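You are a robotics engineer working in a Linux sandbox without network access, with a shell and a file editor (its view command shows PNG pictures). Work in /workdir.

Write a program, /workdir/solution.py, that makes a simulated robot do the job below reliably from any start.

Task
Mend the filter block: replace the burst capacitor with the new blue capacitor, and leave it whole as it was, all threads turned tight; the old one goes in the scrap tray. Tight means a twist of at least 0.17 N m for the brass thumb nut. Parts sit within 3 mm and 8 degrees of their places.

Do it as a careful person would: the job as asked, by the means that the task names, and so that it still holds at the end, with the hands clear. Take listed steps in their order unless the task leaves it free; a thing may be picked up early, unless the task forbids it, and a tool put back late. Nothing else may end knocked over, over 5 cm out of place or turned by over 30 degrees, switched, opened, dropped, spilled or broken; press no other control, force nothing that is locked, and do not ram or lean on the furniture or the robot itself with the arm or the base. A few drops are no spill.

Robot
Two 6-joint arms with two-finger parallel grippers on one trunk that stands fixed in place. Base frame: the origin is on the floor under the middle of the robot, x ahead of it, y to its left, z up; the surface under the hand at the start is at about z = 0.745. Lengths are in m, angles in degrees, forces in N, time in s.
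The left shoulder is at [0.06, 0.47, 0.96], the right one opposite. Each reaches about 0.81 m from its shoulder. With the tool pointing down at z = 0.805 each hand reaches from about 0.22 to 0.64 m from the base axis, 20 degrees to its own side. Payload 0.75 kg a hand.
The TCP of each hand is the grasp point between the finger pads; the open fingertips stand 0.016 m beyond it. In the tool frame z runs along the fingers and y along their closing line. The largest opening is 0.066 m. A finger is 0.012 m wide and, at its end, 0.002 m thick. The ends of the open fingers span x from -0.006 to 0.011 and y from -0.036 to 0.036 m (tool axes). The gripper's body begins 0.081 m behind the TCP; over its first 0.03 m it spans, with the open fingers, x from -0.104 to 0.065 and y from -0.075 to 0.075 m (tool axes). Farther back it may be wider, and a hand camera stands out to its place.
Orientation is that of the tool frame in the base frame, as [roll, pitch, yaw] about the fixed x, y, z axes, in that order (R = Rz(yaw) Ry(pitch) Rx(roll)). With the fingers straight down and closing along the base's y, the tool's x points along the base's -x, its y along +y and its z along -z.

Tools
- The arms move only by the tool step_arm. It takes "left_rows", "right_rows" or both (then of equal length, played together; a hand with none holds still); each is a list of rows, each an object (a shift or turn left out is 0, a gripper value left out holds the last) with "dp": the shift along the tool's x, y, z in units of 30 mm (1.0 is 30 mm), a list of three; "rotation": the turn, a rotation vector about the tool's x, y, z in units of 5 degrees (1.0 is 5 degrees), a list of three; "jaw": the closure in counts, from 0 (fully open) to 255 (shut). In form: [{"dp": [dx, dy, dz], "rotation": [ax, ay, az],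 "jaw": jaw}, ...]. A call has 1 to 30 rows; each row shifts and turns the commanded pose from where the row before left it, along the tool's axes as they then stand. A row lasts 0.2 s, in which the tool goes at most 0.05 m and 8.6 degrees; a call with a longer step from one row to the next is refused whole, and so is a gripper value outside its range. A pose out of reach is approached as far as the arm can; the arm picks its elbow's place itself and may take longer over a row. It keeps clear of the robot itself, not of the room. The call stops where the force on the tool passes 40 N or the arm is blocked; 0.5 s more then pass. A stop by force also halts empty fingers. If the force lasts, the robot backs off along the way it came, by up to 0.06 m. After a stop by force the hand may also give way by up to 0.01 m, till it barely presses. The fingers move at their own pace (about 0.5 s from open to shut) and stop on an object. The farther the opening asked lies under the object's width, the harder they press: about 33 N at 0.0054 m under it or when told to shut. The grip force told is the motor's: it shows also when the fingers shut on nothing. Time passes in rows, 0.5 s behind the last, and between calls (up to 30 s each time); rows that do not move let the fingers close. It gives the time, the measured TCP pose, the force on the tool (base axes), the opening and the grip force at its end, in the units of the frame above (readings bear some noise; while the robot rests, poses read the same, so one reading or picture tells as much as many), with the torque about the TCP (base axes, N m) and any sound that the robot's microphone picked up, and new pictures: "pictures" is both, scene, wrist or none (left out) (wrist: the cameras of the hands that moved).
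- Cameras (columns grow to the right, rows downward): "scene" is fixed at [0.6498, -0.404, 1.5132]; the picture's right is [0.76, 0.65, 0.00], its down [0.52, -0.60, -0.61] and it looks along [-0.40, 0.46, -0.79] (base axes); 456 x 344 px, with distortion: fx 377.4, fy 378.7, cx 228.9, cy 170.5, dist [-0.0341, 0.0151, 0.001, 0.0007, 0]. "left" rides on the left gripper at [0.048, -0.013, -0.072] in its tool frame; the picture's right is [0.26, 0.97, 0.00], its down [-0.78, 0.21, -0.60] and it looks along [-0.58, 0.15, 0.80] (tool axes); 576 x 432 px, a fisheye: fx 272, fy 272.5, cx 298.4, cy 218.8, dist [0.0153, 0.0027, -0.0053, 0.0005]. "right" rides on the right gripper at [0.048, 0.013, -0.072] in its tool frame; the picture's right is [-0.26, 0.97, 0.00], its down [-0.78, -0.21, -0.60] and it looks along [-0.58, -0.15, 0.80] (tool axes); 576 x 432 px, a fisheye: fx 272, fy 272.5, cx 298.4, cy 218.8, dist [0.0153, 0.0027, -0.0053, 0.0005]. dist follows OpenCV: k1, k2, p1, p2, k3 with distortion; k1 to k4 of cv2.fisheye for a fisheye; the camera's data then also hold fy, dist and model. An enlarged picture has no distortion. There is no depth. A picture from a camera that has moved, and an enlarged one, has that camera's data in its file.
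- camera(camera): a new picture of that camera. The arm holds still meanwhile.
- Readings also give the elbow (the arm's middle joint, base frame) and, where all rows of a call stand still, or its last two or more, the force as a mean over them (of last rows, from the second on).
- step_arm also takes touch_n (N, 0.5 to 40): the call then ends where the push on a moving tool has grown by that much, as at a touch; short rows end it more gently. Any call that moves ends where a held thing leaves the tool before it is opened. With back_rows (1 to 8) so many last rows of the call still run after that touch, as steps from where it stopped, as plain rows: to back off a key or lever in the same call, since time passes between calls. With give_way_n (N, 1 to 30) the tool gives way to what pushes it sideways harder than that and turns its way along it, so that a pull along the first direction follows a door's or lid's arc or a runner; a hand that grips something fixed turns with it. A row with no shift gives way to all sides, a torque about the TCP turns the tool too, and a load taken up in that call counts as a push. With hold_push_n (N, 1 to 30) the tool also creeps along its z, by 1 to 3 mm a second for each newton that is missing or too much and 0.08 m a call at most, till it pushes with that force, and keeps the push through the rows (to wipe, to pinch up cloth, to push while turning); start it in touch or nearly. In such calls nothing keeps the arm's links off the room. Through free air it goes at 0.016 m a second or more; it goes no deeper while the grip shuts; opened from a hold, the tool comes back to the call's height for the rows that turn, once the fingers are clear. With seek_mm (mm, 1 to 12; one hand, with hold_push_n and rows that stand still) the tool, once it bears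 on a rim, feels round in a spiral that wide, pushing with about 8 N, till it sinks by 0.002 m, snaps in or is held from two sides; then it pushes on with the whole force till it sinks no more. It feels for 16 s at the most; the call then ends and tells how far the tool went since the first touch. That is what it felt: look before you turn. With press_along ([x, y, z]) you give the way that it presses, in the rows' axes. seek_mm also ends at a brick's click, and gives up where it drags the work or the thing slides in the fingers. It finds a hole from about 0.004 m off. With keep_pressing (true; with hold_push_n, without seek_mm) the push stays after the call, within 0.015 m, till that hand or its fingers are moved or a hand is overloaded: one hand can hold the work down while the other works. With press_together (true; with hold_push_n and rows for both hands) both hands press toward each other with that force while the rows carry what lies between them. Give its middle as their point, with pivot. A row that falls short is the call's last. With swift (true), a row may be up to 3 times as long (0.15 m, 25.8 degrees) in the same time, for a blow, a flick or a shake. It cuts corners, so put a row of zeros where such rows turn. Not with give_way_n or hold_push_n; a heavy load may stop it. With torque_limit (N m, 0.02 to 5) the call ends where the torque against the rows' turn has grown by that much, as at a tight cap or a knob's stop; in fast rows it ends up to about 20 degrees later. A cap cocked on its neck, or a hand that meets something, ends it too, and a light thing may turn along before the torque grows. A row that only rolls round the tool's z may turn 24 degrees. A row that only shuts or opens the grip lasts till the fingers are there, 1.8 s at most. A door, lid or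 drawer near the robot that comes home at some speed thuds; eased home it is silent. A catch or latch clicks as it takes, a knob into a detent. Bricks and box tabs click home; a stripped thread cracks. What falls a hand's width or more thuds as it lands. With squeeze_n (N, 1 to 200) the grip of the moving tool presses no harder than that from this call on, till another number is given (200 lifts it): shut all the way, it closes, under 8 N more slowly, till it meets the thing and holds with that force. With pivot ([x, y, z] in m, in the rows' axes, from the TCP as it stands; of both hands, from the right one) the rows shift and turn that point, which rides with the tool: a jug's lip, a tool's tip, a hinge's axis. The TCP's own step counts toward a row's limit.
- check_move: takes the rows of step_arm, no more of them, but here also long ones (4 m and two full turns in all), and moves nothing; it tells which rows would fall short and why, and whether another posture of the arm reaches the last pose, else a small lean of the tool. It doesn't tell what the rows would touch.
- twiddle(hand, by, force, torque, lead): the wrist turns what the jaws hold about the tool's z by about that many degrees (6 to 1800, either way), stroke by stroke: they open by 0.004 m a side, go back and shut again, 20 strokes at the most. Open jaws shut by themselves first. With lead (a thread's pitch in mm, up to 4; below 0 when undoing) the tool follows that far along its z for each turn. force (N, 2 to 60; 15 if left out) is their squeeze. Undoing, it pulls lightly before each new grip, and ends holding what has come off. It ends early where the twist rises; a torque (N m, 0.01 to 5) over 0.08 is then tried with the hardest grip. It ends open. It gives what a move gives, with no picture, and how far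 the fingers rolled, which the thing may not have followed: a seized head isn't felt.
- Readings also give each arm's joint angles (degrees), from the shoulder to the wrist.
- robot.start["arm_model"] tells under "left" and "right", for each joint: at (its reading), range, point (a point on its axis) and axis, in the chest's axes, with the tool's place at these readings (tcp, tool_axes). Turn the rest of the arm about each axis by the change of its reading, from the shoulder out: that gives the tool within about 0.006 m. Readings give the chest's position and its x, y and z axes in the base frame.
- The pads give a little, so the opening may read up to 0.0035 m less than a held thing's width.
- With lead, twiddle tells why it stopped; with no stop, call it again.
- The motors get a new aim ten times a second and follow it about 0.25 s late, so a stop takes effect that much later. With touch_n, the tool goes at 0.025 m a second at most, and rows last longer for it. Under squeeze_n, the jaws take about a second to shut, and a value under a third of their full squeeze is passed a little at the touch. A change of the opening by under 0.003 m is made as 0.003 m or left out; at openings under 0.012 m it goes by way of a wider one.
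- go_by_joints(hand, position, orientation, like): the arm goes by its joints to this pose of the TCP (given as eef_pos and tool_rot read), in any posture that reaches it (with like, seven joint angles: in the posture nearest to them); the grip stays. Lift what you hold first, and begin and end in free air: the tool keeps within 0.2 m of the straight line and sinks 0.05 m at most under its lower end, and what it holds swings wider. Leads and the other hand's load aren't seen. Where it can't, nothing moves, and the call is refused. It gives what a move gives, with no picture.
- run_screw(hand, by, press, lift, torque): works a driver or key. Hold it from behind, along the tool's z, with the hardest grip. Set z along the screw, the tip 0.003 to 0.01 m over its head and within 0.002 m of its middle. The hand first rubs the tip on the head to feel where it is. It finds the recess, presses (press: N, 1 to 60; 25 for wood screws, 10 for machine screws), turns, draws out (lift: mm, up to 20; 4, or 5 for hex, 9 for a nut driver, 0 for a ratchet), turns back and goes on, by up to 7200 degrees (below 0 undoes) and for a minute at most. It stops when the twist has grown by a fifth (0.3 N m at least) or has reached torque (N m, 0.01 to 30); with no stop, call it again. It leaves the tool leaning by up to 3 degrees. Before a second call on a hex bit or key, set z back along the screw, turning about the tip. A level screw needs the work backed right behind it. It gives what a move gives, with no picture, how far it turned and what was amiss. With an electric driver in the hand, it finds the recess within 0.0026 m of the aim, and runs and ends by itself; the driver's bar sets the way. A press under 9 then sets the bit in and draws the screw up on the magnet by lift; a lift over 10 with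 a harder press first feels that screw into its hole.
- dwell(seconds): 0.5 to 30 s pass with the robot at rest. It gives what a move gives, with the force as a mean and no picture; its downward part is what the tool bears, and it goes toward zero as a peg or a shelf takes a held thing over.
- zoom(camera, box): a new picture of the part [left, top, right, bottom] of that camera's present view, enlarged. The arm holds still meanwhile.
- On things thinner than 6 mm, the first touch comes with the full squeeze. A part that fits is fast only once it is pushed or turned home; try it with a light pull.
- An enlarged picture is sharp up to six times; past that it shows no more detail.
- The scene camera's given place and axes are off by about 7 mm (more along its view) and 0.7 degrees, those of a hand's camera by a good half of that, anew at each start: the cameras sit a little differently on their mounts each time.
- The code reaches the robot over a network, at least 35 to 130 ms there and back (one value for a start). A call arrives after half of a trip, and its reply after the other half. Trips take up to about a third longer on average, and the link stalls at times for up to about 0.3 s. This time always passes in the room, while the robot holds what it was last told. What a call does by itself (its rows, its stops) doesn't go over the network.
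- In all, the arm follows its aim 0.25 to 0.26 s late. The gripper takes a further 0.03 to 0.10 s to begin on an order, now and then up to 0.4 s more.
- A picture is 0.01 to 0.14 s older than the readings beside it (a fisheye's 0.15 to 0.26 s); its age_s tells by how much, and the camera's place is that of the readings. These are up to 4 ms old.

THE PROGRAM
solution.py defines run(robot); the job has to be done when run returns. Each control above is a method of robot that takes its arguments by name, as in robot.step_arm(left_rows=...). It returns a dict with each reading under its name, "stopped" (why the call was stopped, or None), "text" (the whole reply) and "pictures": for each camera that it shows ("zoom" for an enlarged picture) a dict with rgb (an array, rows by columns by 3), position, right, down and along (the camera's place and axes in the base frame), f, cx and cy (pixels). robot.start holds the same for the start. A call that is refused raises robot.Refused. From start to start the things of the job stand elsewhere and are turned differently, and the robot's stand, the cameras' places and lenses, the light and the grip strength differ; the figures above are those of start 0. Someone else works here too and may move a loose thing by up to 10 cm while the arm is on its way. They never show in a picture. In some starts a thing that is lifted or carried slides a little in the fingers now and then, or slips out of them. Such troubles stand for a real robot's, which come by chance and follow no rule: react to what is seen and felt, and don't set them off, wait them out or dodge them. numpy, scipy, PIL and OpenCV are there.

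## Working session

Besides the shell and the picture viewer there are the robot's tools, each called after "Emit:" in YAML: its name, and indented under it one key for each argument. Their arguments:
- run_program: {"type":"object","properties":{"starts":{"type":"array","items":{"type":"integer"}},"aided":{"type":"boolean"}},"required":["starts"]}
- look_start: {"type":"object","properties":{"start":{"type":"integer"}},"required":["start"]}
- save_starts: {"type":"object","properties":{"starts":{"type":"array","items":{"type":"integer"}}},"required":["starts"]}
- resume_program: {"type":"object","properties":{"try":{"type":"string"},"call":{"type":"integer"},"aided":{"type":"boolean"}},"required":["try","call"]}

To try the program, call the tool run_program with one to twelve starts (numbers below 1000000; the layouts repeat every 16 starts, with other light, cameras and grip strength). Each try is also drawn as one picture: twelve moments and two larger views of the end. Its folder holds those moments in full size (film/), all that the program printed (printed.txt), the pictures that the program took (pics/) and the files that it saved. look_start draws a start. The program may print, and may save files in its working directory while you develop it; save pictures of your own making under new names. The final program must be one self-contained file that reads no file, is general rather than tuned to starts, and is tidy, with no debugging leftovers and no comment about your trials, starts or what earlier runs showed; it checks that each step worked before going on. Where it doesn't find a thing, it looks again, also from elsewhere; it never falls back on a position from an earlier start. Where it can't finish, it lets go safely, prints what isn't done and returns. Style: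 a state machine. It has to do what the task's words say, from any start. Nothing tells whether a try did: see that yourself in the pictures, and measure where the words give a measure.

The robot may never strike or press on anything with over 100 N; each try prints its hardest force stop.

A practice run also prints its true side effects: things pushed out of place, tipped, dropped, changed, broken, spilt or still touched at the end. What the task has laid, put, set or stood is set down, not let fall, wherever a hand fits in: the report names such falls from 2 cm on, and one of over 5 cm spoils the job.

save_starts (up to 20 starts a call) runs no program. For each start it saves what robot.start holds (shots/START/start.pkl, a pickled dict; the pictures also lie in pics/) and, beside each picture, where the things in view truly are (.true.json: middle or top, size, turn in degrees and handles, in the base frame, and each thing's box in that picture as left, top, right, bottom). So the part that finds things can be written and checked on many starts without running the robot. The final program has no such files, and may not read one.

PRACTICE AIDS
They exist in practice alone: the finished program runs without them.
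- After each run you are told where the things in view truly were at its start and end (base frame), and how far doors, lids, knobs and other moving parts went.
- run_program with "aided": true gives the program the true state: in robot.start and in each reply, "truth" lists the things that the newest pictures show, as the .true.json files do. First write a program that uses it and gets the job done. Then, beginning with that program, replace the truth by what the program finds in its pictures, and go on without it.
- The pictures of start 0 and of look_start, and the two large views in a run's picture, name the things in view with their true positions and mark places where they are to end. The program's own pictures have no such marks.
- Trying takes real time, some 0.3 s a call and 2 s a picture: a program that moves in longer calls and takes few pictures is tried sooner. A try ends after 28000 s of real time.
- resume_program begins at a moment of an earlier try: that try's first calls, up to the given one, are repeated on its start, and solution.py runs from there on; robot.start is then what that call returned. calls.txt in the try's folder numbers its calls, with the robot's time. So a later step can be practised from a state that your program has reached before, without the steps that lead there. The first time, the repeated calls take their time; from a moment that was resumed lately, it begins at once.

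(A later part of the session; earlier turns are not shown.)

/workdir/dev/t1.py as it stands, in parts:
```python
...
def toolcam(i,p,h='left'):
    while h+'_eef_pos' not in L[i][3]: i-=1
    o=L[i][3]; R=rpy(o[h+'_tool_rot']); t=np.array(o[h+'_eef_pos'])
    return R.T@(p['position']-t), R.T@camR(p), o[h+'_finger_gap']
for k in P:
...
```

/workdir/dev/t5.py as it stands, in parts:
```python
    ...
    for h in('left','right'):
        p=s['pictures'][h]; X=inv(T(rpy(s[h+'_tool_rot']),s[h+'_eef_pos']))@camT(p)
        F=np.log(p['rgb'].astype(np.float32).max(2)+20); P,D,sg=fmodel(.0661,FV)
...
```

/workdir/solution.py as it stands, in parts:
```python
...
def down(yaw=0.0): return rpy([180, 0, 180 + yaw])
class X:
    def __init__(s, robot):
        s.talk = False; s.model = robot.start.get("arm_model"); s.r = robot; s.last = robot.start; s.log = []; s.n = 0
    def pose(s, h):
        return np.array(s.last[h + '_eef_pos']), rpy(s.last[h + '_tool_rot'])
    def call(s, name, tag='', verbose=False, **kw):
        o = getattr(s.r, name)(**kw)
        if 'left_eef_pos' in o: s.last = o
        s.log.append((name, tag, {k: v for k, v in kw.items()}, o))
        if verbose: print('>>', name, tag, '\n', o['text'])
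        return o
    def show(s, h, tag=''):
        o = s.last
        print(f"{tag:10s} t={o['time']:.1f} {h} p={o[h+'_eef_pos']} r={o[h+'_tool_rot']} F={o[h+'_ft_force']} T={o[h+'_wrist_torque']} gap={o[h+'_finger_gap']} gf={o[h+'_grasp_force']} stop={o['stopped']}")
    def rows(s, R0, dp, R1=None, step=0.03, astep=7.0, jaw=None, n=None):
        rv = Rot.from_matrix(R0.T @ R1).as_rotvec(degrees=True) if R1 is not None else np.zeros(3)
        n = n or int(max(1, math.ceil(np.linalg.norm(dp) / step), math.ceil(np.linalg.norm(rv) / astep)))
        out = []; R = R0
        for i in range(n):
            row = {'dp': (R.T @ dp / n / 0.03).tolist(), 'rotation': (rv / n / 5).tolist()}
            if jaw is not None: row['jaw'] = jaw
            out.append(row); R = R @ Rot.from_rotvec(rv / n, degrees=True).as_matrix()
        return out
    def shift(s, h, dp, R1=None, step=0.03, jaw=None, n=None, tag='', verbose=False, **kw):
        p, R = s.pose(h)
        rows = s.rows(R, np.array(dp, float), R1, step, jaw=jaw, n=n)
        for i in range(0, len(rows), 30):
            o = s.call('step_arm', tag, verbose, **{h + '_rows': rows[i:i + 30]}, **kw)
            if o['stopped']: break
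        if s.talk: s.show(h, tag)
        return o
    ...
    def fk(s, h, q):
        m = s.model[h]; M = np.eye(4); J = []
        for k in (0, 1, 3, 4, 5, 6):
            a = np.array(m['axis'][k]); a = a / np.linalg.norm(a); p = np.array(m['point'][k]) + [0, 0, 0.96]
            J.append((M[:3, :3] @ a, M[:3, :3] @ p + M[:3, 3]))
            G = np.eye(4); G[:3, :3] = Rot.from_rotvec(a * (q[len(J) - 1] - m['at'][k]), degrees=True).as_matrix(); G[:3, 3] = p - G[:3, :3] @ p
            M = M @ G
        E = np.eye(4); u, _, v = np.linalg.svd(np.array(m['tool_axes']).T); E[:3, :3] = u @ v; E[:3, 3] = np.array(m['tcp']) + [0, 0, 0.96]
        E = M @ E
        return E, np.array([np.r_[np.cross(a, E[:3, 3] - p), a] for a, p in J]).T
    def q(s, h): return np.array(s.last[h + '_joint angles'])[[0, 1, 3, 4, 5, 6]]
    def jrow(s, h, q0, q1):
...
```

View /tmp/m.png

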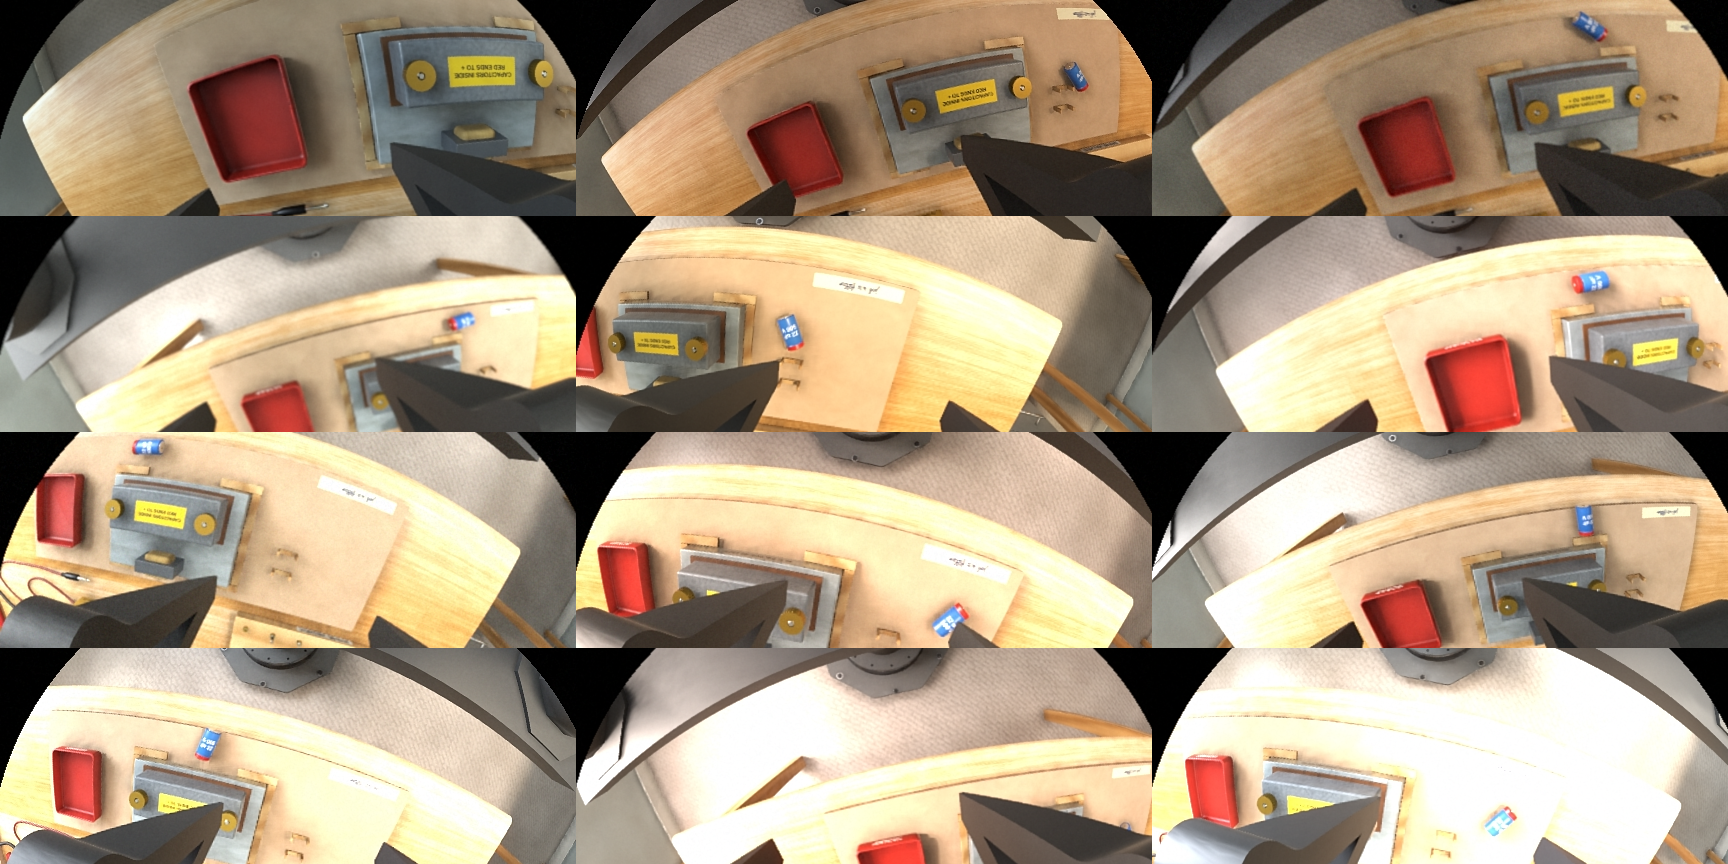

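```bash
mkdir -p /workdir/src && cd /workdir/src && cat > 10_geometry.py <<'EOF'
"""Replace the burst capacitor of the filter block and close the block again.

Lengths are in mm and angles in degrees.  The motor readings are too coarse for the job, so every
fine move is steered by fitting edge models of the parts to the pictures of the hand cameras.
"""
import math

import cv2
import numpy as np
from scipy.ndimage import gaussian_filter1d, map_coordinates
from scipy.spatial.transform import Rotation

inv = np.linalg.inv
norm = np.linalg.norm
UP = np.array([0.0, 0.0, 1.0])


class Trouble(Exception):
    """A step did not work."""


# ---------------------------------------------------------------- rigid poses

def pose(turn=None, place=(0, 0, 0)):
    m = np.eye(4)
    m[:3, 3] = place
    if turn is not None:
        m[:3, :3] = turn
    return m


def shift(x=0.0, y=0.0, z=0.0):
    return pose(place=(x, y, z))


def rot(vector):
    return Rotation.from_rotvec(vector, degrees=True).as_matrix()


def rotvec(matrix):
    return Rotation.from_matrix(matrix[:3, :3]).as_rotvec(degrees=True)


def spin(angle):
    return pose(rot([0, 0, angle]))


def twist(six):
    return pose(rot(six[3:]), six[:3])


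def apply(m, points):
    return np.asarray(points, float) @ m[:3, :3].T + m[:3, 3]


def difference(target, now):
    """The shift and the turn, in the outer frame's axes, that lead from one pose to another."""
    return np.r_[target[:3, 3] - now[:3, 3], rotvec(target[:3, :3] @ now[:3, :3].T)]


def displaced(m, six):
    return pose(rot(six[3:]) @ m[:3, :3], m[:3, 3] + six[:3])


def from_axes(axes, place):
    u, _, v = np.linalg.svd(np.array(axes, float).T)
    return pose(u @ v, place)


def heading(m):
    return math.degrees(math.atan2(m[1, 0], m[0, 0]))


def wrap(angle, period=360.0):
    return (angle + period / 2) % period - period / 2


def angle_between(a, b):
    return math.degrees(math.atan2(norm(np.cross(a, b)), np.dot(a, b)))


def downward(place, yaw=0.0):
    """A tool pose with the fingers down; at yaw 0 they close along y and the camera is at -x."""
    return pose(rot([0, 0, yaw]) @ np.diag([-1.0, 1.0, -1.0]), place)


EOF
cat > 20_pictures.py <<'EOF'
# ---------------------------------------------------------------- pictures and edge fitting

class Picture:
    """A picture with its lens and the camera pose that came with it."""

    def __init__(self, data):
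        self.rgb = np.asarray(data['rgb'], np.float32)
        self.focal = np.array([data['f'], data.get('fy', data['f'])])
        self.centre = np.array([data['cx'], data['cy']])
        self.fisheye = data.get('model') == 'fisheye'
        self.dist = data.get('dist')
        self.camera = from_axes([data['right'], data['down'], data['along']],
                                1000 * np.array(data['position']))
        self.tool = None
        self.gap = None
        self.maps = {}

    def project(self, points):
        """Pixels of points that are given in the camera's frame."""
        p = np.asarray(points, float)
        if self.fisheye:
            r = np.maximum(np.hypot(p[..., 0], p[..., 1]), 1e-9)
            t = np.arctan2(r, p[..., 2])
            flat = p[..., :2] * (t * np.polyval([*self.dist[::-1], 1], t * t) / r)[..., None]
        else:
            flat = p[..., :2] / np.maximum(p[..., 2:], 1e-3)
            if self.dist is not None:
                r2 = (flat ** 2).sum(-1, keepdims=True).clip(0, 2)
                flat = flat * (1 + self.dist[0] * r2 + self.dist[1] * r2 ** 2)
        return flat * self.focal + self.centre

    def pixels(self, points):
        """Pixels of points that are given in the base frame."""
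        return self.project(apply(inv(self.camera), points))

    def map(self, name):
        """A colour measure over the whole picture."""
        if name not in self.maps:
            self.maps[name] = MEASURES[name](*self.rgb.transpose(2, 0, 1))
        return self.maps[name]

    def sample(self, name, pixels):
        return map_coordinates(self.map(name), [pixels[..., 1], pixels[..., 0]], order=1, cval=np.nan)

    def under_fingers(self, pixels):
        hidden = np.zeros(pixels.shape[:-1], bool)
        if self.tool is None:
            return hidden
        to_camera = inv(self.camera) @ self.tool
        if 'fingers' not in self.maps:
            mask = np.zeros(self.rgb.shape[:2], np.uint8)
            for side in (-1, 1):
                solid = (FINGER_SOLID + [0, self.gap / 2, 0]) * [1, side, 1]
                for near, far in zip(solid, solid[1:]):
                    corners = self.project(apply(to_camera, np.vstack([near, far])))
                    cv2.fillConvexPoly(mask, cv2.convexHull(corners.clip(-9999, 9999).astype(np.int32)), 1)
            self.maps['fingers'] = cv2.dilate(mask, np.ones((7, 7), np.uint8)).astype(np.float32)
        return self.sample('fingers', pixels) > 0


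MEASURES = {
    'warm': lambda r, g, b: (r - b) / (r + b + 30),
    'yellow': lambda r, g, b: (np.minimum(r, g) - b) / (np.minimum(r, g) + b + 30),
    'red': lambda r, g, b: (r - np.maximum(g, b)) / (r + np.maximum(g, b) + 30),
    'blue': lambda r, g, b: (b - r) / (r + b + 30),
    'light': lambda r, g, b: 0.3 * np.log(r + g + b + 60),
}


class Edges:
    """Points along edges of a part.  Seen from the camera, the colour measure of each point is
    higher on the left of its direction than on the right."""

    def __init__(self, points, directions, measures):
        self.points, self.directions = np.asarray(points, float), np.asarray(directions, float)
        self.measures = np.broadcast_to(measures, len(self.points))

    def __add__(self, other):
        return Edges(np.vstack([self.points, other.points]), np.vstack([self.directions, other.directions]),
                     np.concatenate([self.measures, other.measures]))

    def __getitem__(self, keep):
        return Edges(self.points[keep], self.directions[keep], self.measures[keep])

    def __neg__(self):
        return Edges(self.points, -self.directions, self.measures)

    def moved(self, m):
        return Edges(apply(m, self.points), self.directions @ m[:3, :3].T, self.measures)

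    def unhidden(self, eye, boxes):
        """The points that no box (low corner, high corner) hides from the eye."""
        ray = eye - self.points
        ray = np.where(abs(ray) < 1e-6, 1e-6, ray)
        hidden = np.zeros(len(ray), bool)
        for low, high in boxes:
            a, b = (low - self.points) / ray, (high - self.points) / ray
            enter, leave = np.minimum(a, b).max(1), np.maximum(a, b).min(1)
            hidden |= (leave > np.maximum(enter, 0.5 / norm(ray, axis=1))) & (enter < 1)
        return self[~hidden]

    def facing_away(self, eye):
        """Of an anticlockwise level outline, the points whose wall below is turned from the eye."""
        outward = np.cross(self.directions, UP)
        return self[((eye - self.points) * outward).sum(1) <= 0]


def segment(a, b, measure, step=2.0, margin=1.5):
    a, b = np.array(a, float), np.array(b, float)
    length = norm(b - a)
    along = np.linspace(margin, length - margin, max(2, int(length / step)))
    direction = (b - a) / length
    return Edges(a + along[:, None] * direction, np.tile(direction, (len(along), 1)), measure)


def rectangle(x0, x1, y0, y1, z, measure, step=2.0, margin=2.0):
    corners = [(x0, y0, z), (x1, y0, z), (x1, y1, z), (x0, y1, z)]
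    sides = [segment(corners[i], corners[(i + 1) % 4], measure, step, margin) for i in range(4)]
    return sides[0] + sides[1] + sides[2] + sides[3]


def circle(centre, radius, measure, count=48):
    a = np.arange(count) * 2 * math.pi / count
    radial = np.c_[np.cos(a), np.sin(a), 0 * a]
    return Edges(np.array(centre) + radius * radial, np.cross(UP, radial), measure)


def edge_pixels(picture, to_camera, edges):
    """Where the edges fall in the picture, and their unit normals toward the higher measure."""
    at = picture.project(apply(to_camera, edges.points))
    along = picture.project(apply(to_camera, edges.points + 0.1 * edges.directions)) - at
    along /= norm(along, axis=1)[:, None] + 1e-12
    return at, along[:, ::-1] * [1, -1]


def sample_edges(picture, edges, pixels):
    values = np.empty(pixels.shape[:-1], np.float32)
    for name in set(edges.measures):
        values[edges.measures == name] = picture.sample(name, pixels[edges.measures == name])
    return values


def in_view(picture, to_camera, edges, past_fingers=True):
    local = apply(to_camera, edges.points)
    at = picture.project(local)
    size = np.array(picture.rgb.shape[1::-1])
    seen = (local[:, 2] > 0.42 * norm(local, axis=1)) & (at > 7).all(1) & (at < size - 8).all(1)
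    if past_fingers:
        seen &= ~picture.under_fingers(at)
    return edges[seen]


def find_steps(picture, to_camera, edges, reach):
    """For each edge point the best step in its colour measure within reach (pixels) across it."""
    at, normal = edge_pixels(picture, to_camera, edges)
    offsets = np.arange(-reach - 3, reach + 3.01, 0.5)
    across = at[:, None] + offsets[None, :, None] * normal[:, None]
    along = (normal[:, ::-1] * [-1, 1])[:, None]
    profile = sum(sample_edges(picture, edges, across + k * along) for k in (-1.5, 0, 1.5)) / 3
    slope = np.nan_to_num(2 * gaussian_filter1d(profile, 1.8, axis=1, order=1))
    peak = np.zeros_like(slope)
    peak[:, 3:-3] = (slope[:, 3:-3] >= slope[:, 2:-4]) & (slope[:, 3:-3] > slope[:, 4:-2])
    score = peak * slope * np.exp(-0.5 * (offsets / reach) ** 2)
    i, rows = score.argmax(1).clip(1, len(offsets) - 2), np.arange(len(at))
    a, b, c = slope[rows, i - 1], slope[rows, i], slope[rows, i + 1]
    offset = offsets[i] + 0.25 * ((a - c) / np.minimum(a - 2 * b + c, -1e-9)).clip(-1, 1)
    return at + offset[:, None] * normal, normal, score.max(1) > 0.008


class Fit:
    """The pose of a part that best explains a picture.

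    model(eye) gives the edges that can be seen from eye, both in the part's frame.  guess is the
    part's pose in the base frame, and slack tells how far off that may be along and about the
    part's axes.  share is the worst part of the edges that was found, over all directions of
    shift; spread is the uncertainty that is left."""

    def __init__(self, picture, model, guess, slack, reaches=(16, 10, 6, 3, 3), past_fingers=True):
        start = inv(picture.camera) @ guess
        slack = np.maximum(np.array(slack, float), 1e-3)
        six = np.zeros(6)
        self.pose, self.share, self.spread = guess, 0.0, slack
        for reach in reaches:
            to_camera = start @ twist(six)
            edges = in_view(picture, to_camera, model(inv(to_camera)[:3, 3]), past_fingers)
            if len(edges.points) < 12:
                return
            targets, normal, found = find_steps(picture, to_camera, edges, reach)

            def misses(v):
                return ((picture.project(apply(start @ twist(v), edges.points)) - targets) * normal).sum(1)

            for scale in (reach / 2, reach / 3, reach / 5, reach / 5):
                miss = misses(six)
                slope = np.array([misses(six + d) - miss for d in 1e-3 * np.eye(6)]).T / 1e-3
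                weight = found / (1 + (miss / scale) ** 2) ** 2 / (2 * scale) ** 2
                normal_matrix = slope.T @ (slope * weight[:, None]) + np.diag(slack ** -2)
                six = six - np.linalg.solve(normal_matrix, slope.T @ (weight * miss) + six / slack ** 2)
        self.edges, self.good = edges, found & (abs(misses(six)) < 1.2)
        self.pose = picture.camera @ start @ twist(six)
        self.spread = np.sqrt(np.diag(inv(normal_matrix)))
        pull = slope[:, :2] / (norm(slope[:, :2], axis=1)[:, None] + 1e-9)
        shares = np.linalg.solve(pull.T @ pull + np.eye(2), pull[self.good].T @ pull[self.good])
        self.share = float(np.linalg.eigvals(shares).real.min())


def contrast(picture, edges, poses, width):
    """For each pose of a part, how well its edges part high from low colour measures."""
    scores = []
    for m in poses:
        at, normal = edge_pixels(picture, inv(picture.camera) @ m, edges)
        sides = sample_edges(picture, edges, at[:, None] + normal[:, None] * np.array([[width], [-width]]))
        scores.append(np.nan_to_num(sides[:, 0] - sides[:, 1]).clip(-0.15, 0.15).mean())
    return np.array(scores)


def search(picture, model, guess, slack, span, enough=0.6, past_fingers=True):
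    """Like Fit, for a guess that may be off by up to span (mm) along the part's x and y."""
    best = Fit(picture, model, guess, slack, past_fingers=past_fingers)
    if best.share >= enough:
        return best
    to_camera = inv(picture.camera) @ guess
    edges = in_view(picture, to_camera, model(inv(to_camera)[:3, 3]), past_fingers)
    if len(edges.points) < 12:
        return best
    step = span / 6
    grid = np.mgrid[-6:7, -6:7].reshape(2, -1).T * step
    distance = np.median(norm(apply(to_camera, edges.points), axis=1))
    scores = contrast(picture, edges, [guess @ shift(*g) for g in grid], max(3.0, step * picture.focal[0] / distance))
    for _ in range(4):
        top = grid[scores.argmax()]
        scores[norm(grid - top, axis=1) < 1.5 * step] = -1
        fit = Fit(picture, model, guess @ shift(*top), slack, past_fingers=past_fingers)
        best = max(best, fit, key=lambda f: f.share)
        if best.share >= enough:
            break
    return best


def plan_view(picture, measure, frame, half_x, half_y, cell=1.0):
    """The picture laid out on the plane z = 0 of frame: rows run along x and columns along y."""
    x, y = np.mgrid[-half_x:half_x + cell / 2:cell, -half_y:half_y + cell / 2:cell]
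    local = apply(inv(picture.camera) @ frame, np.dstack([x, y, 0 * x]))
    at = picture.project(local)
    values = picture.sample(measure, at)
    values[(local[..., 2] < 0.42 * norm(local, axis=-1)) | picture.under_fingers(at)] = np.nan
    return values


EOF
cat > 30_parts.py <<'EOF'
# ---------------------------------------------------------------- the hand and the parts

TIP = 16.0                      # the fingertips stand so far beyond the TCP
PAD_X = 4.0                     # the middle of a fingertip, along the tool's x
# Cross-sections of a finger from its tip up, with y counted from its inner face.
FINGER_SOLID = np.array([[(x0, 0, z), (x1, 0, z), (x1, y, z), (x0, y, z)] for x0, x1, y, z in (
    (-1.5, 9.5, 1.5, 16), (-4.5, 13.5, 9, -4), (-7, 19, 18, -25), (-9, 24, 34, -33), (-12, 24, 45, -55))], float)

# The block's frame lies in the middle of the cover's top; x points to the choke.
BOARD_Z = -61.0                 # the wooden board that everything stands on
DECK_Z = -36.0                  # the brown deck under the cover
STUD_Y = 64.0
NUT_RADIUS, NUT_HEIGHT = 12.6, 10.7
COVER_BOX = (np.array([-29.0, -76, -36]), np.array([29.0, 76, -0.5]))
CHOKE_BOX = (np.array([50.0, -30, -40]), np.array([95.0, 30, 5]))

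LABEL = rectangle(-13.13, 13.13, -35.2, 35.2, 0.3, 'warm')
DECK = rectangle(-33.85, 33.85, -81.7, 81.7, -35.4, 'warm', 3, 3)
PLATE = rectangle(-40, 96, -100.05, 100.05, -40.2, 'warm', 3, 4)


def finger_edges(gap):
    """The outlines of both fingertips, in the tool's frame."""
    edges = None
    for side in (-1, 1):
        y = side * gap / 2
        outline = (segment((-4.3, y, -4), (-1, y, TIP), 'light', 1, 1) + segment((-1, y, TIP), (9, y, TIP), 'light', 1, 1)
                   + segment((9.5, y, TIP), (13.6, y + side * 8.7, -4), 'light', 1, 4))
        outline = outline if side > 0 else -outline
        edges = outline if edges is None else edges + outline
    return edges


def nut_box(y):
    return np.array([-13.0, y - 13, 0]), np.array([13.0, y + 13, 14])


def nut_edges(eye):
    """A nut's outline against grey; its frame lies in the middle of its underside."""
    return circle((0, 0, NUT_HEIGHT), NUT_RADIUS, 'warm').facing_away(eye)


def block_model(covered, boxes=()):
    def model(eye):
        edges = DECK.facing_away(eye) + -PLATE.facing_away(eye)
        if covered:
            edges = edges + LABEL
        return edges.unhidden(eye, [CHOKE_BOX, *boxes] + [COVER_BOX] * covered)
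    return model


def label_candidates(picture, height):
    """Poses of the block at which the picture shows a yellow label on grey, best first."""
    frame = shift(picture.camera[0, 3], picture.camera[1, 3], height)
    if picture.tool is None:
        frame[:2, 3] = 400, 0
    plan = np.nan_to_num(plan_view(picture, 'yellow', frame, 400, 500, 2.0))
    x, y = np.mgrid[-50:51:2, -50:51:2]
    yaws = np.arange(-90, 90, 10.0)
    scores = []
    for yaw in np.radians(yaws):
        u, v = abs(x * math.cos(yaw) + y * math.sin(yaw)), abs(y * math.cos(yaw) - x * math.sin(yaw))
        inside, around = (u < 12) & (v < 33), (u > 15) & (u < 27) & (v < 45)
        scores.append(cv2.filter2D(plan, -1, (inside / inside.sum() - 2 * around / around.sum()).astype(np.float32)))
    scores = np.array(scores)
    for _ in range(3):
        k, i, j = np.unravel_index(scores.argmax(), scores.shape)
        scores[:, max(i - 20, 0):i + 20, max(j - 20, 0):j + 20] = -9
        for yaw in (yaws[k], yaws[k] + 180):
            yield frame @ shift(2 * i - 400, 2 * j - 500) @ spin(yaw)


def find_block(picture, height):
    """The closed block, wherever it is in the picture, or None."""
    for guess in label_candidates(picture, height):
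        label = Fit(picture, lambda eye: LABEL, guess, (10, 10, 20, 1, 1, 10), (8, 5, 3))
        if label.share > 0.4:
            fit = search(picture, block_model(True), label.pose, (10, 10, 10, 4, 4, 4), 6)
            if fit.share > 0.55:
                return fit
    return None


EOF
cat > 40_arm.py <<'EOF'
# ---------------------------------------------------------------- the arms

OPEN = 66.0
FRICTION = np.array([0.28, 0.65, 0.22, 0.05, 0.05, 0.22])   # how far each joint trails its aim
MAX_SPAN = 588.0                                            # from the shoulder to the wrist


class Link:
    """The robot, with its newest readings."""

    def __init__(self, robot):
        self.robot, self.readings = robot, robot.start

    def call(self, name, **arguments):
        try:
            reply = getattr(self.robot, name)(**arguments)
        except self.robot.Refused as refusal:
            raise Trouble(f'{name} was refused: {refusal}') from None
        if 'left_eef_pos' in reply:
            self.readings = reply
        return reply


class Arm:
    """One arm.  Its poses are true ones: the readings, put right by what the camera last saw."""

    def __init__(self, link, name):
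        self.link, self.name = link, name
        self.side = 1 if name == 'left' else -1
        model = link.readings['arm_model'][name]
        chest = 1000 * np.array(link.readings['chest position'])
        self.used = [0, 1, 3, 4, 5, 6]
        self.zero = np.array(model['at'])[self.used]
        self.limits = np.array(model['range'])[self.used]
        self.axes = np.array(model['axis'])[self.used]
        self.axes /= norm(self.axes, axis=1)[:, None]
        self.points = 1000 * np.array(model['point'])[self.used] + chest
        self.tool_at_zero = from_axes(model['tool_axes'], 1000 * np.array(model['tcp']) + chest)
        self.wrist = apply(inv(self.tool_at_zero), self.points[4])
        self.roll_sense = np.sign(self.axes[5] @ self.tool_at_zero[:3, 2])
        self.lens = Picture(link.readings['pictures'][name])
        self.told_mount = inv(self.read_pose()) @ self.lens.camera
        self.mount = self.told_mount
        self.error = np.zeros(6)
        self.lead = np.zeros(6)

    # readings

    def reading(self, key):
        return np.array(self.link.readings[f'{self.name}_{key}'])

    def read_pose(self):
        turn = Rotation.from_euler('xyz', self.reading('tool_rot'), degrees=True).as_matrix()
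        return pose(turn, 1000 * self.reading('eef_pos'))

    @property
    def pose(self):
        return displaced(self.read_pose(), self.error)

    @property
    def joints(self):
        return self.reading('joint angles')[self.used]

    @property
    def gap(self):
        return 1000 * float(self.reading('finger_gap'))

    # kinematics

    def forward(self, joints):
        """The tool's pose at these joint angles, and how it changes with each of them."""
        m, axes, points = np.eye(4), [], []
        for axis, point, angle in zip(self.axes, self.points, joints - self.zero):
            axes.append(m[:3, :3] @ axis)
            points.append(apply(m, point))
            turn = rot(axis * angle)
            m = m @ pose(turn, point - turn @ point)
        m = m @ self.tool_at_zero
        return m, np.c_[np.radians(np.cross(axes, m[:3, 3] - np.array(points))), axes].T

    def inverse(self, target, joints):
        for _ in range(25):
            now, slope = self.forward(joints)
            miss = difference(target, now)
            if norm(miss) < 0.01:
                return joints
            step = np.linalg.solve(slope, miss)
            joints = joints + step / max(1.0, abs(step).max() / 15)
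        raise Trouble(f'the {self.name} hand cannot reach its goal')

    def span(self, target):
        return norm(apply(target, self.wrist) - self.points[1])

    def roll_joint(self, target):
        """About the angle of the last joint at a pose with the fingers down."""
        outward = apply(target, self.wrist) - self.points[1]
        bearing = math.degrees(math.atan2(outward[1], outward[0]))
        return self.roll_sense * wrap(bearing - heading(target) + 180)

    # moves

    def play(self, path, jaw=None, rest=0, **options):
        """Go through these joint angles, a row each, with each aim led by the joint's friction."""
        start = before = self.joints
        lead, rows = self.lead, []
        aim = self.forward(before + lead)[0]
        for joints in path:
            lead = np.where(abs(joints - before) > 0.03, np.sign(joints - before) * FRICTION, lead)
            before, new_aim = joints, self.forward(joints + lead)[0]
            step = inv(aim) @ new_aim
            rows.append({'dp': list(step[:3, 3] / 30), 'rotation': list(rotvec(step) / 5)})
            aim = new_aim
        rows += [{'dp': [0, 0, 0]} for _ in range(rest)]
        if jaw is not None:
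            rows[0]['jaw'] = int(round(255 * (1 - jaw / OPEN)))
        for first in range(0, len(rows), 30):
            reply = self.link.call('step_arm', **{f'{self.name}_rows': rows[first:first + 30]}, **options)
            if reply['stopped']:
                self.lead = np.zeros(6)
                return reply['stopped']
        self.lead = (before + lead - self.joints).clip(-FRICTION, FRICTION) if len(path) else self.lead
        return None

    def path(self, target, step):
        """Joint angles along the straight way to a pose."""
        joints = self.joints
        start, way = self.forward(joints)[0], difference(target, self.pose)
        roll = self.roll_sense * (self.roll_joint(target) - joints[5])
        roll = wrap(way[5] + roll) - roll
        tilt = rotvec(rot(way[3:]) @ rot(-roll * UP))
        count = math.ceil(max(norm(way[:3]) / step, (abs(roll) + norm(tilt)) / 7.0, 1e-6))
        path = []
        for part in np.arange(1, count + 1) / count:
            turn = rot(part * tilt) @ rot(part * roll * UP) @ start[:3, :3]
            joints = self.inverse(pose(turn, start[:3, 3] + part * way[:3]), joints)
            path.append(joints)
        return path

    def move(self, target, step=30.0, **options):
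        """Go straight to a pose; gives the reason if the move was stopped."""
        return self.play(self.path(target, step), **options)

    def go(self, target, step=30.0, **options):
        """Go straight to a pose through free air."""
        stopped = self.move(target, step, **options)
        if stopped:
            raise Trouble(f'the {self.name} hand was stopped: {stopped}')

    def settle(self, target, within=0.6, tries=5):
        """Creep up on a pose, sparing the joints that have much friction to take up."""
        for _ in range(tries):
            miss = difference(target, self.pose)
            if norm(miss[:2]) < within and abs(miss[2]) < 1.5 * within and norm(miss[3:]) < 1.0:
                return
            joints = self.joints
            slope = self.forward(joints)[1]
            weights = np.array([1, 1, 0.7, 1, 1, 1.5])
            best = None
            for held in ((), (1,), (0,), (0, 1), (1, 2), (0, 1, 2)):
                free = [j for j in range(6) if j not in held]
                step = np.zeros(6)
                step[free] = np.linalg.lstsq(slope[:, free] * weights[:, None], miss * weights, rcond=None)[0]
                take_up = abs(np.sign(step) * FRICTION - self.lead) * (abs(step) > 0.03) * norm(slope[:3], axis=0)
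                cost = norm((slope @ step - miss) * weights) ** 2 + norm(0.12 * take_up) ** 2
                if best is None or cost < best[0]:
                    best = cost, step
            if abs(best[1]).max() > 3:
                self.go(target, 10, rest=1)
            else:
                self.play([joints + best[1]], rest=1)

    def roll(self, angle, rise=0.0, **options):
        """Turn the tool about its own axis, which moves up by rise meanwhile."""
        count = math.ceil(abs(angle) / options.pop('step', 23.5))
        rows = [{'dp': [0, 0, -rise / 30 / count], 'rotation': [0, 0, angle / count / 5]} for _ in range(count)]
        jaw = options.pop('jaw', None)
        if jaw is not None:
            rows = [{'jaw': int(round(255 * (1 - jaw / OPEN)))}] + rows
        return self.link.call('step_arm', **{f'{self.name}_rows': rows}, **options)['stopped']

    def grip(self, gap, force=None):
        options = {} if force is None else {'squeeze_n': force}
        self.link.call('step_arm', **{f'{self.name}_rows': [{'jaw': int(round(255 * (1 - gap / OPEN)))}]}, **options)
        return self.gap

    # pictures

    def picture(self, around=None):
        """A picture from the hand's camera, enlarged to these points of the base frame if given."""
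        if around is None:
            data = self.link.call('camera', camera=self.name)['pictures'][self.name]
        else:
            at = self.lens.project(apply(inv(self.pose @ self.mount), around))
            size = np.array(self.lens.rgb.shape[1::-1])
            half = np.clip(np.ptp(at, axis=0).max() / 2 + 10, 48, 170)
            middle = ((at.min(0) + at.max(0)) / 2).clip(half, size - half)
            box = [int(v) for v in (*(middle - half), *(middle + half))]
            data = self.link.call('zoom', camera=self.name, box=box)['pictures']['zoom']
        picture = Picture(data)
        picture.read_tool = picture.camera @ inv(self.told_mount)
        picture.gap = self.gap
        self.place_camera(picture)
        return picture

    def place_camera(self, picture):
        picture.tool = displaced(picture.read_tool, self.error)
        picture.camera = picture.tool @ self.mount

    def calibrate(self):
        """Find from the open fingertips how the camera sits on the hand."""
        edges = finger_edges(self.gap)
        picture = self.picture(apply(self.pose, edges.points))
        to_camera = inv(picture.tool) @ picture.camera
        frame = pose(to_camera[:3, :3], (PAD_X, 0, TIP))
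        local = edges.moved(inv(frame))
        fit = search(picture, lambda eye: local, picture.tool @ frame, (6, 6, 6, 0.5, 0.5, 0.5), 9, 0.75, False)
        if fit.share < 0.6:
            return False
        self.mount = frame @ inv(fit.pose) @ picture.camera
        return True

    def correct(self, picture, seen, true):
        """Put the readings right, given where a part was seen and where it truly is."""
        self.error = difference(true @ inv(seen) @ picture.tool, picture.read_tool)
        self.place_camera(picture)


EOF
cd ../dev; cat > devtail.py <<'EOF'

# ================= dev only
import pickle as _pk, time as _tm
np.set_printoptions(precision=2, suppress=True, linewidth=170)
LOG = []; FITS = []
_call = Link.call
def _logged(self, name, **k):
    o = _call(self, name, **k); LOG.append((name, '', k, o)); return o
Link.call = _logged
_init = Fit.__init__
def _fit(self, picture, *a, **k):
    _init(self, picture, *a, **k)
    if hasattr(self, 'edges'): FITS.append((len(LOG) - 1, picture.project(apply(inv(picture.camera) @ self.pose, self.edges.points)).astype(np.float32), self.good, self.share))
Fit.__init__ = _fit
def show(a, tag=''):
    o = a.link.readings; h = a.name; P = a.pose
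    print(f"{tag:9s} #{len(LOG)} t={o['time']:.0f} {h[0]} p={P[:3,3].round(1)} tilt={np.degrees(P[:2,2]).round(1)} j6={a.joints[5]:.0f} F={o[h+'_ft_force']} Tz={o[h+'_wrist_torque'][2]} gap={a.gap:.1f} gf={o[h+'_grasp_force']} {str(o['stopped'] or '')[:70]}")
def truth(word):
    for n, t, k, o in LOG[::-1]:
        r = [(x['name'], x.get('centre'), x.get('yaw'), x.get('tilt')) for x in o.get('truth', []) if word in x['name']]
        if r: return r
def dump():
    _pk.dump(LOG, open('log.pkl', 'wb')); _pk.dump(FITS, open('fits.pkl', 'wb'))
EOF
cat > mk.sh <<'EOF'
#!/bin/bash
cat /workdir/src/[0-9]*.py /workdir/dev/devtail.py - > /workdir/solution.py
EOF
cat > core.py <<'EOF'
import glob, pickle, sys
exec(''.join(open(f).read() for f in sorted(glob.glob('/workdir/src/[0-9]*.py'))))
np.set_printoptions(precision=2, suppress=True, linewidth=170)
def load(run,name='log.pkl'): return pickle.load(open(glob.glob(f'/workdir/runs/{run}*/{name}')[0],'rb'))
def sheet(ims,cols,name='/tmp/m.png',cell=None):
    if cell: ims=[cv2.resize(i,(cell,int(i.shape[0]*cell/i.shape[1])),interpolation=cv2.INTER_AREA) for i in ims]
    h=max(i.shape[0] for i in ims); w=max(i.shape[1] for i in ims); S=np.zeros((h*((len(ims)+cols-1)//cols),w*cols,3),np.uint8)
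    for k,i in enumerate(ims): S[k//cols*h:k//cols*h+i.shape[0],k%cols*w:k%cols*w+i.shape[1]]=i
    cv2.imwrite(name,S[...,::-1])
def dots(im,pts,col,r=1):
    for u in pts: cv2.circle(im,tuple(int(v) for v in np.round(u).clip(-1e4,1e4)),r,col,-1)
def drawfit(p,f,im=None):
    im=p.rgb.astype(np.uint8).copy() if im is None else im
    if hasattr(f,'edges'):
        uv=p.pixels(apply(f.pose,f.edges.points)); dots(im,uv[f.good],(0,255,0)); dots(im,uv[~f.good],(255,0,255))
    return im
EOF
cat > t7.py <<'EOF'
from core import *
import time
class R: pass
bad=[]
for i in range(0,56):
    R.start=pickle.load(open(f'../shots/{i}/start.pkl','rb')); link=Link(R)
    tr=[t for t in __import__('json').load(open(f'../shots/{i}/pics/000_scene.true.json'))['things'] if 'cover' in t['name']][0]['centre']
    out=[]
    for h in('left','right','scene'):
        p=Picture(R.start['pictures'][h])
        if h!='scene':
            a=Arm(link,h); p.tool=a.pose; p.gap=66
        t0=time.time(); f=find_block(p,818)
        out.append('%s %s'%(h[0],None if f is None else ((f.pose[:3,3]-np.r_[tr[:2],.818]*1000).round(0),round(heading(f.pose),1),round(f.share,2))))
    if i<12 or 'None' in out[2]: print(i,*out)
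EOF
time python3 t7.py
```

```text
0 l (array([ 6., -3., 10.]), -1.9, 0.93) r (array([-6.,  6.,  8.]), -2.7, 0.97) s (array([-6., 13., -2.]), -0.1, 0.98)
1 l (array([-15.,  -6.,   5.]), -2.7, 0.93) r None s (array([7., 2., 5.]), 0.1, 0.96)
2 l (array([-2.,  1.,  8.]), 0.9, 0.98) r (array([ -7., -20.,  -6.]), 1.8, 0.98) s (array([ 2., -3., 18.]), 0.4, 0.95)
3 l (array([ 4., 11., -5.]), -1.7, 0.96) r (array([-17., -11.,  -5.]), -1.4, 0.65) s (array([-1., -7., 10.]), 0.9, 0.93)
4 l None r None s (array([-1.,  6.,  8.]), 0.3, 0.98)
5 l (array([-3., -6.,  7.]), -1.5, 0.98) r (array([10.,  1., -1.]), -2.8, 0.92) s (array([-1., -6., 15.]), 1.3, 0.93)
6 l None r None s (array([ 1., -4., -5.]), -0.8, 0.98)
7 l (array([-9., -5.,  9.]), 0.2, 0.92) r (array([ 0., -7.,  5.]), -1.2, 0.98) s (array([-9.,  2.,  4.]), 0.2, 0.92)
8 l (array([-10.,  -2.,   5.]), 2.7, 0.98) r (array([-8., -5.,  2.]), 1.5, 0.98) s (array([ 4., -2.,  7.]), -1.2, 0.98)
9 l (array([-7., -7., -5.]), -2.7, 0.9) r (array([-4.,  0.,  9.]), 1.4, 0.96) s (array([-17.,   6.,  -3.]), -0.3, 0.97)
10 l (array([-13., -17.,  23.]), -0.5, 0.98) r None s (array([-5.,  8.,  6.]), -0.1, 0.98)
11 l (array([ 3., -6., 22.]), 0.0, 0.98) r (array([-0.,  4., 12.]), -1.1, 0.93) s (array([21., 14., 19.]), -0.9, 0.85)
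real	1m1.630s
user	1m0.490s
sys	0m0.648s
```

```bash
cd /workdir/dev; python3 - <<'EOF'
import re
s=open('../src/40_arm.py').read()
s=s.replace("return norm(apply(target, self.wrist) - self.points[1])","return norm(apply(displaced(target, -self.error), self.wrist) - self.points[1])")
open('../src/40_arm.py','w').write(s)
EOF
cat > xp.py <<'EOF'
def look(a, B, covered=True, zoom=False, tag='look'):
    p = a.picture(apply(B, [(-40, -100, -40), (-40, 100, -40), (40, 100, 0), (40, -100, 0)]) if zoom else None)
    f = search(p, block_model(covered, [nut_box(STUD_Y), nut_box(-STUD_Y)] * covered), B, (10, 10, 10, 4, 4, 4), 18)
    if f.share > 0.5: a.correct(p, f.pose, B)
    print(f'  {tag} share {f.share:.2f} spread {f.spread} err {a.error} tool {(inv(B) @ p.tool)[:3,3]}')
    return p
def nut_look(a, guess):
    p = a.picture(apply(guess, [(18, 18, 0), (-18, -18, 11), (18, -18, 0), (-18, 18, 11)]))
    f = search(p, nut_edges, guess, (3, 3, 3, .1, .1, .1), 4)
    print(f'  nut share {f.share:.2f} rel {(inv(guess) @ f.pose)[:3,3]} in tool {(inv(p.tool) @ f.pose)[:3,3]}')
    return f
def begin(robot):
    link = Link(robot); L, R = Arm(link, 'left'), Arm(link, 'right')
    f = find_block(Picture(robot.start['pictures']['scene']), 818)
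    B = shift(f.pose[0, 3], f.pose[1, 3], 818) @ spin(heading(f.pose)); print(B[:3, 3], heading(B))
    for a in (L, R):
        a.go(downward((B[0, 3] - 20, B[1, 3] + a.side * 190, 900)), rest=2); print(a.calibrate(), difference(a.mount, a.told_mount))
    R.go(downward((300, -280, 950)))
    return link, L, R, B
def unscrew(a, B, y, strokes=10):
    N = B @ shift(0, y, 0)
    yaw = 0
    a.go(B @ downward((0, y, 45), yaw), jaw=44, rest=2); show(a); look(a, B); look(a, B, zoom=True)
    a.settle(B @ downward((0, y, 32), yaw)); show(a); look(a, B)
    a.roll(a.roll_sense * (a.roll_sense * 160 - a.joints[5])); a.play([], rest=1); show(a, 'wound'); look(a, B)
    T = B @ downward((0, y, 18), heading(inv(B) @ a.pose) - 180)
    a.go(T, 5, rest=1); show(a, 'down'); a.settle(T); show(a, 'settled'); look(a, B); nut_look(a, N)
    a.settle(T); show(a, 'settled')
    for i in range(strokes):
        a.grip(0, 30); show(a, 'grip')
        a.roll(-40, step=8); show(a, 'turn'); a.roll(-280, rise=1.0); show(a, 'turn'); print(truth('nut'))
        a.grip(38); a.play([], rest=1); show(a, 'open'); look(a, B); nut_look(a, N @ shift(z=i + 1))
        a.roll(320); a.play([], rest=1); show(a, 'back'); look(a, B)
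        T = B @ downward((0, y, 19 + i), heading(inv(B) @ a.pose) - 180); a.settle(T)
EOF
(cat xp.py; cat <<'EOF'
def run(robot):
    try:
        link, L, R, B = begin(robot)
        unscrew(L, B, 64, 6)
    finally: dump()
EOF
) | ./mk.sh
```

```text
(no output)
```

Emit:
run_program:
  starts: [0]
  aided: true

```text
start 0: the program ran to its end; ended at 115 s after 103 calls; force stops 0; side effects: none; picture: runs/011_start0/film.png
truly, at the start (base frame, m): grey filter cover middle [0.375, 0.03, 0.8], turned -90.0 degrees; blue capacitor middle [0.472, 0.245, 0.768], turned 171.0 degrees; brass thumb nut middle [0.375, 0.094, 0.823], turned -90.0 degrees; brass thumb nut middle [0.375, -0.034, 0.823], turned -90.0 degrees; scrap tray top [0.398, -0.195, 0.761], turned -90.0 degrees; scrap tray middle [0.398, -0.195, 0.769], turned -90.0 degrees; filter block middle [0.403, 0.03, 0.793], turned -90.0 degrees; filter board middle [0.388, 0.03, 0.761], turned -90.0 degrees; speaker plug middle [0.528, -0.17, 0.752], turned -177.0 degrees; dummy load middle [0.608, -0.09, 0.781], turned -90.0 degrees; speaker lead middle [0.574, -0.315, 0.748]; spare preamp valve middle [0.585, 0.245, 0.798], turned -90.0 degrees; spare rectifier valve middle [0.58, 0.36, 0.815], turned -90.0 degrees; amplifier plug middle [0.705, 0.022, 0.793], turned -90.0 degrees; valve rack middle [0.565, 0.3, 0.756], turned -90.0 degrees; spare power valve middle [0.58, 0.42, 0.817], turned -90.0 degrees
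truly, at the end (base frame, m): grey filter cover middle [0.375, 0.029, 0.8], turned -90.0 degrees; blue capacitor middle [0.472, 0.245, 0.768], turned 171.0 degrees; brass thumb nut middle [0.375, 0.093, 0.829], turned 0.0 degrees; brass thumb nut middle [0.375, -0.035, 0.823], turned -90.0 degrees; scrap tray top [0.398, -0.195, 0.761], turned -90.0 degrees; filter block middle [0.403, 0.029, 0.793], turned -90.0 degrees; filter board middle [0.388, 0.03, 0.761], turned -90.0 degrees; scrap tray middle [0.398, -0.195, 0.769], turned -90.0 degrees; spare preamp valve middle [0.585, 0.245, 0.798], turned -90.0 degrees; valve rack middle [0.565, 0.3, 0.756], turned -90.0 degrees; dummy load middle [0.608, -0.09, 0.781], turned -90.0 degrees; speaker plug middle [0.528, -0.17, 0.752], turned -177.0 degrees; spare rectifier valve middle [0.58, 0.36, 0.815], turned -90.0 degrees; bench outlet switch middle [0.709, 0.1, 0.784], turned to -12.0 degrees (shut -12.0, open 12.0); amplifier plug middle [0.705, 0.022, 0.793], turned -90.0 degrees; speaker lead middle [0.574, -0.315, 0.748]
truly, parts that move: test button slides from 0 (shut) to 2 (open) mm: -0 at the start, -0 to -0 on the way, -0 at the end; valve type knob turns from -50 (shut) to 100 (open) degrees: -0 at the start, -0 to -0 on the way, -0 at the end; bench outlet switch turns from -12 (shut) to 12 (open) degrees: -12 at the start, -12 to -12 on the way, -12 at the end
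.2 107.5 839.3] tilt=[-0.8  0.6] j6=161 F=[-0.9, 1.2, -0.7] Tz=-0.07 gap=38.2 gf=0.1 
  look share 0.97 spread [0.15 0.13 0.38 0.26 0.23 0.18] err [-3.26 20.82  0.62 -1.27  3.37  3.72] tool [ 0.38 63.9  21.64]
  nut share 0.55 rel [-0.25  0.43 -0.51] in tool [-0.49  0.28 18.15]
back      #70 t=79 l p=[371.1 107.2 839.8] tilt=[-0.4  0.6] j6=-158 F=[0.6, -0.3, -0.3] Tz=0.08 gap=38.2 gf=0.1 
  look share 0.96 spread [0.11 0.13 0.19 0.15 0.39 0.19] err [-3.97 21.24  0.45 -1.25  3.65  3.86] tool [ 0.45 63.76 21.71]
grip      #77 t=85 l p=[371.4 107.3 840. ] tilt=[-0.3  0.6] j6=-158 F=[-0.5, 2.8, 2.5] Tz=0.02 gap=22.1 gf=32.9 
turn      #78 t=86 l p=[371.8 108.5 840. ] tilt=[-0.3  0.9] j6=-118 F=[-2.2, 4.3, 4.5] Tz=-0.09 gap=22.1 gf=32.9 
turn      #79 t=89 l p=[370.2 106.5 840.4] tilt=[-0.2  0.6] j6=162 F=[0.2, 1.6, -1.4] Tz=-0.01 gap=22.1 gf=32.4 
[('brass thumb nut', [0.374, 0.093, 0.828], 44.0, 0), ('brass thumb nut', [0.375, -0.035, 0.823], -90.0, 0)]
open      #81 t=91 l p=[370.7 106.  840.6] tilt=[-0.   0.5] j6=162 F=[-0.5, 0.3, -0.8] Tz=0.0 gap=38.2 gf=0.1 
  look share 0.97 spread [0.13 0.13 0.33 0.25 0.22 0.16] err [-3.23 21.2   0.53 -1.27  3.37  3.73] tool [ 1.02 62.44 22.51]
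  nut share 0.60 rel [ 0.14 -0.01  0.15] in tool [-1.66  0.35 17.37]
back      #85 t=96 l p=[370.5 105.9 840.9] tilt=[-0.1  0.5] j6=-158 F=[-0.9, 0.3, -0.2] Tz=0.05 gap=38.2 gf=0.0 
  look share 0.96 spread [0.11 0.13 0.18 0.14 0.36 0.18] err [-3.94 21.33  0.38 -1.27  3.58  3.87] tool [-0.08 62.13 22.83]
grip      #92 t=102 l p=[371.2 107.2 841.3] tilt=[-0.1  0.8] j6=-158 F=[-1.9, 2.9, -0.5] Tz=0.0 gap=22.1 gf=33.1 
turn      #93 t=103 l p=[371.5 108.7 841.3] tilt=[-0.2  1. ] j6=-118 F=[-1.0, 3.6, 0.0] Tz=-0.03 gap=22.1 gf=32.6 
turn      #94 t=106 l p=[370.4 106.7 841.4] tilt=[-0.3  0.6] j6=162 F=[1.5, -0.5, -0.7] Tz=-0.05 gap=22.1 gf=32.9 
[('brass thumb nut', [0.375, 0.093, 0.829], 0.0, 0), ('brass thumb nut', [0.375, -0.035, 0.823], -90.0, 0)]
open      #96 t=108 l p=[370.8 106.1 841.3] tilt=[-0.2  0.4] j6=162 F=[1.0, -1.0, -0.6] Tz=0.0 gap=38.2 gf=0.0 
  look share 0.97 spread [0.12 0.13 0.31 0.24 0.22 0.16] err [-3.34 21.32  0.54 -1.28  3.34  3.73] tool [ 1.06 62.52 23.3 ]
  nut share 0.60 rel [ 0.13  0.03 -0.01] in tool [-1.64  0.37 17.32]
back      #100 t=112 l p=[371.  106.2 841.5] tilt=[0.1 0.5] j6=-157 F=[0.4, -0.3, -0.2] Tz=0.03 gap=38.2 gf=0.1 
  look share 0.97 spread [0.11 0.13 0.19 0.15 0.38 0.19] err [-3.91 21.53  0.29 -1.25  3.69  3.89] tool [ 0.27 62.25 23.51]
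```

```bash
cd /workdir/runs/009*; cut -c1-170 printed.txt | head -48
```

```text
bash: cd: /workdir/runs/009*: No such file or directory
cut: printed.txt: No such file or directory
```

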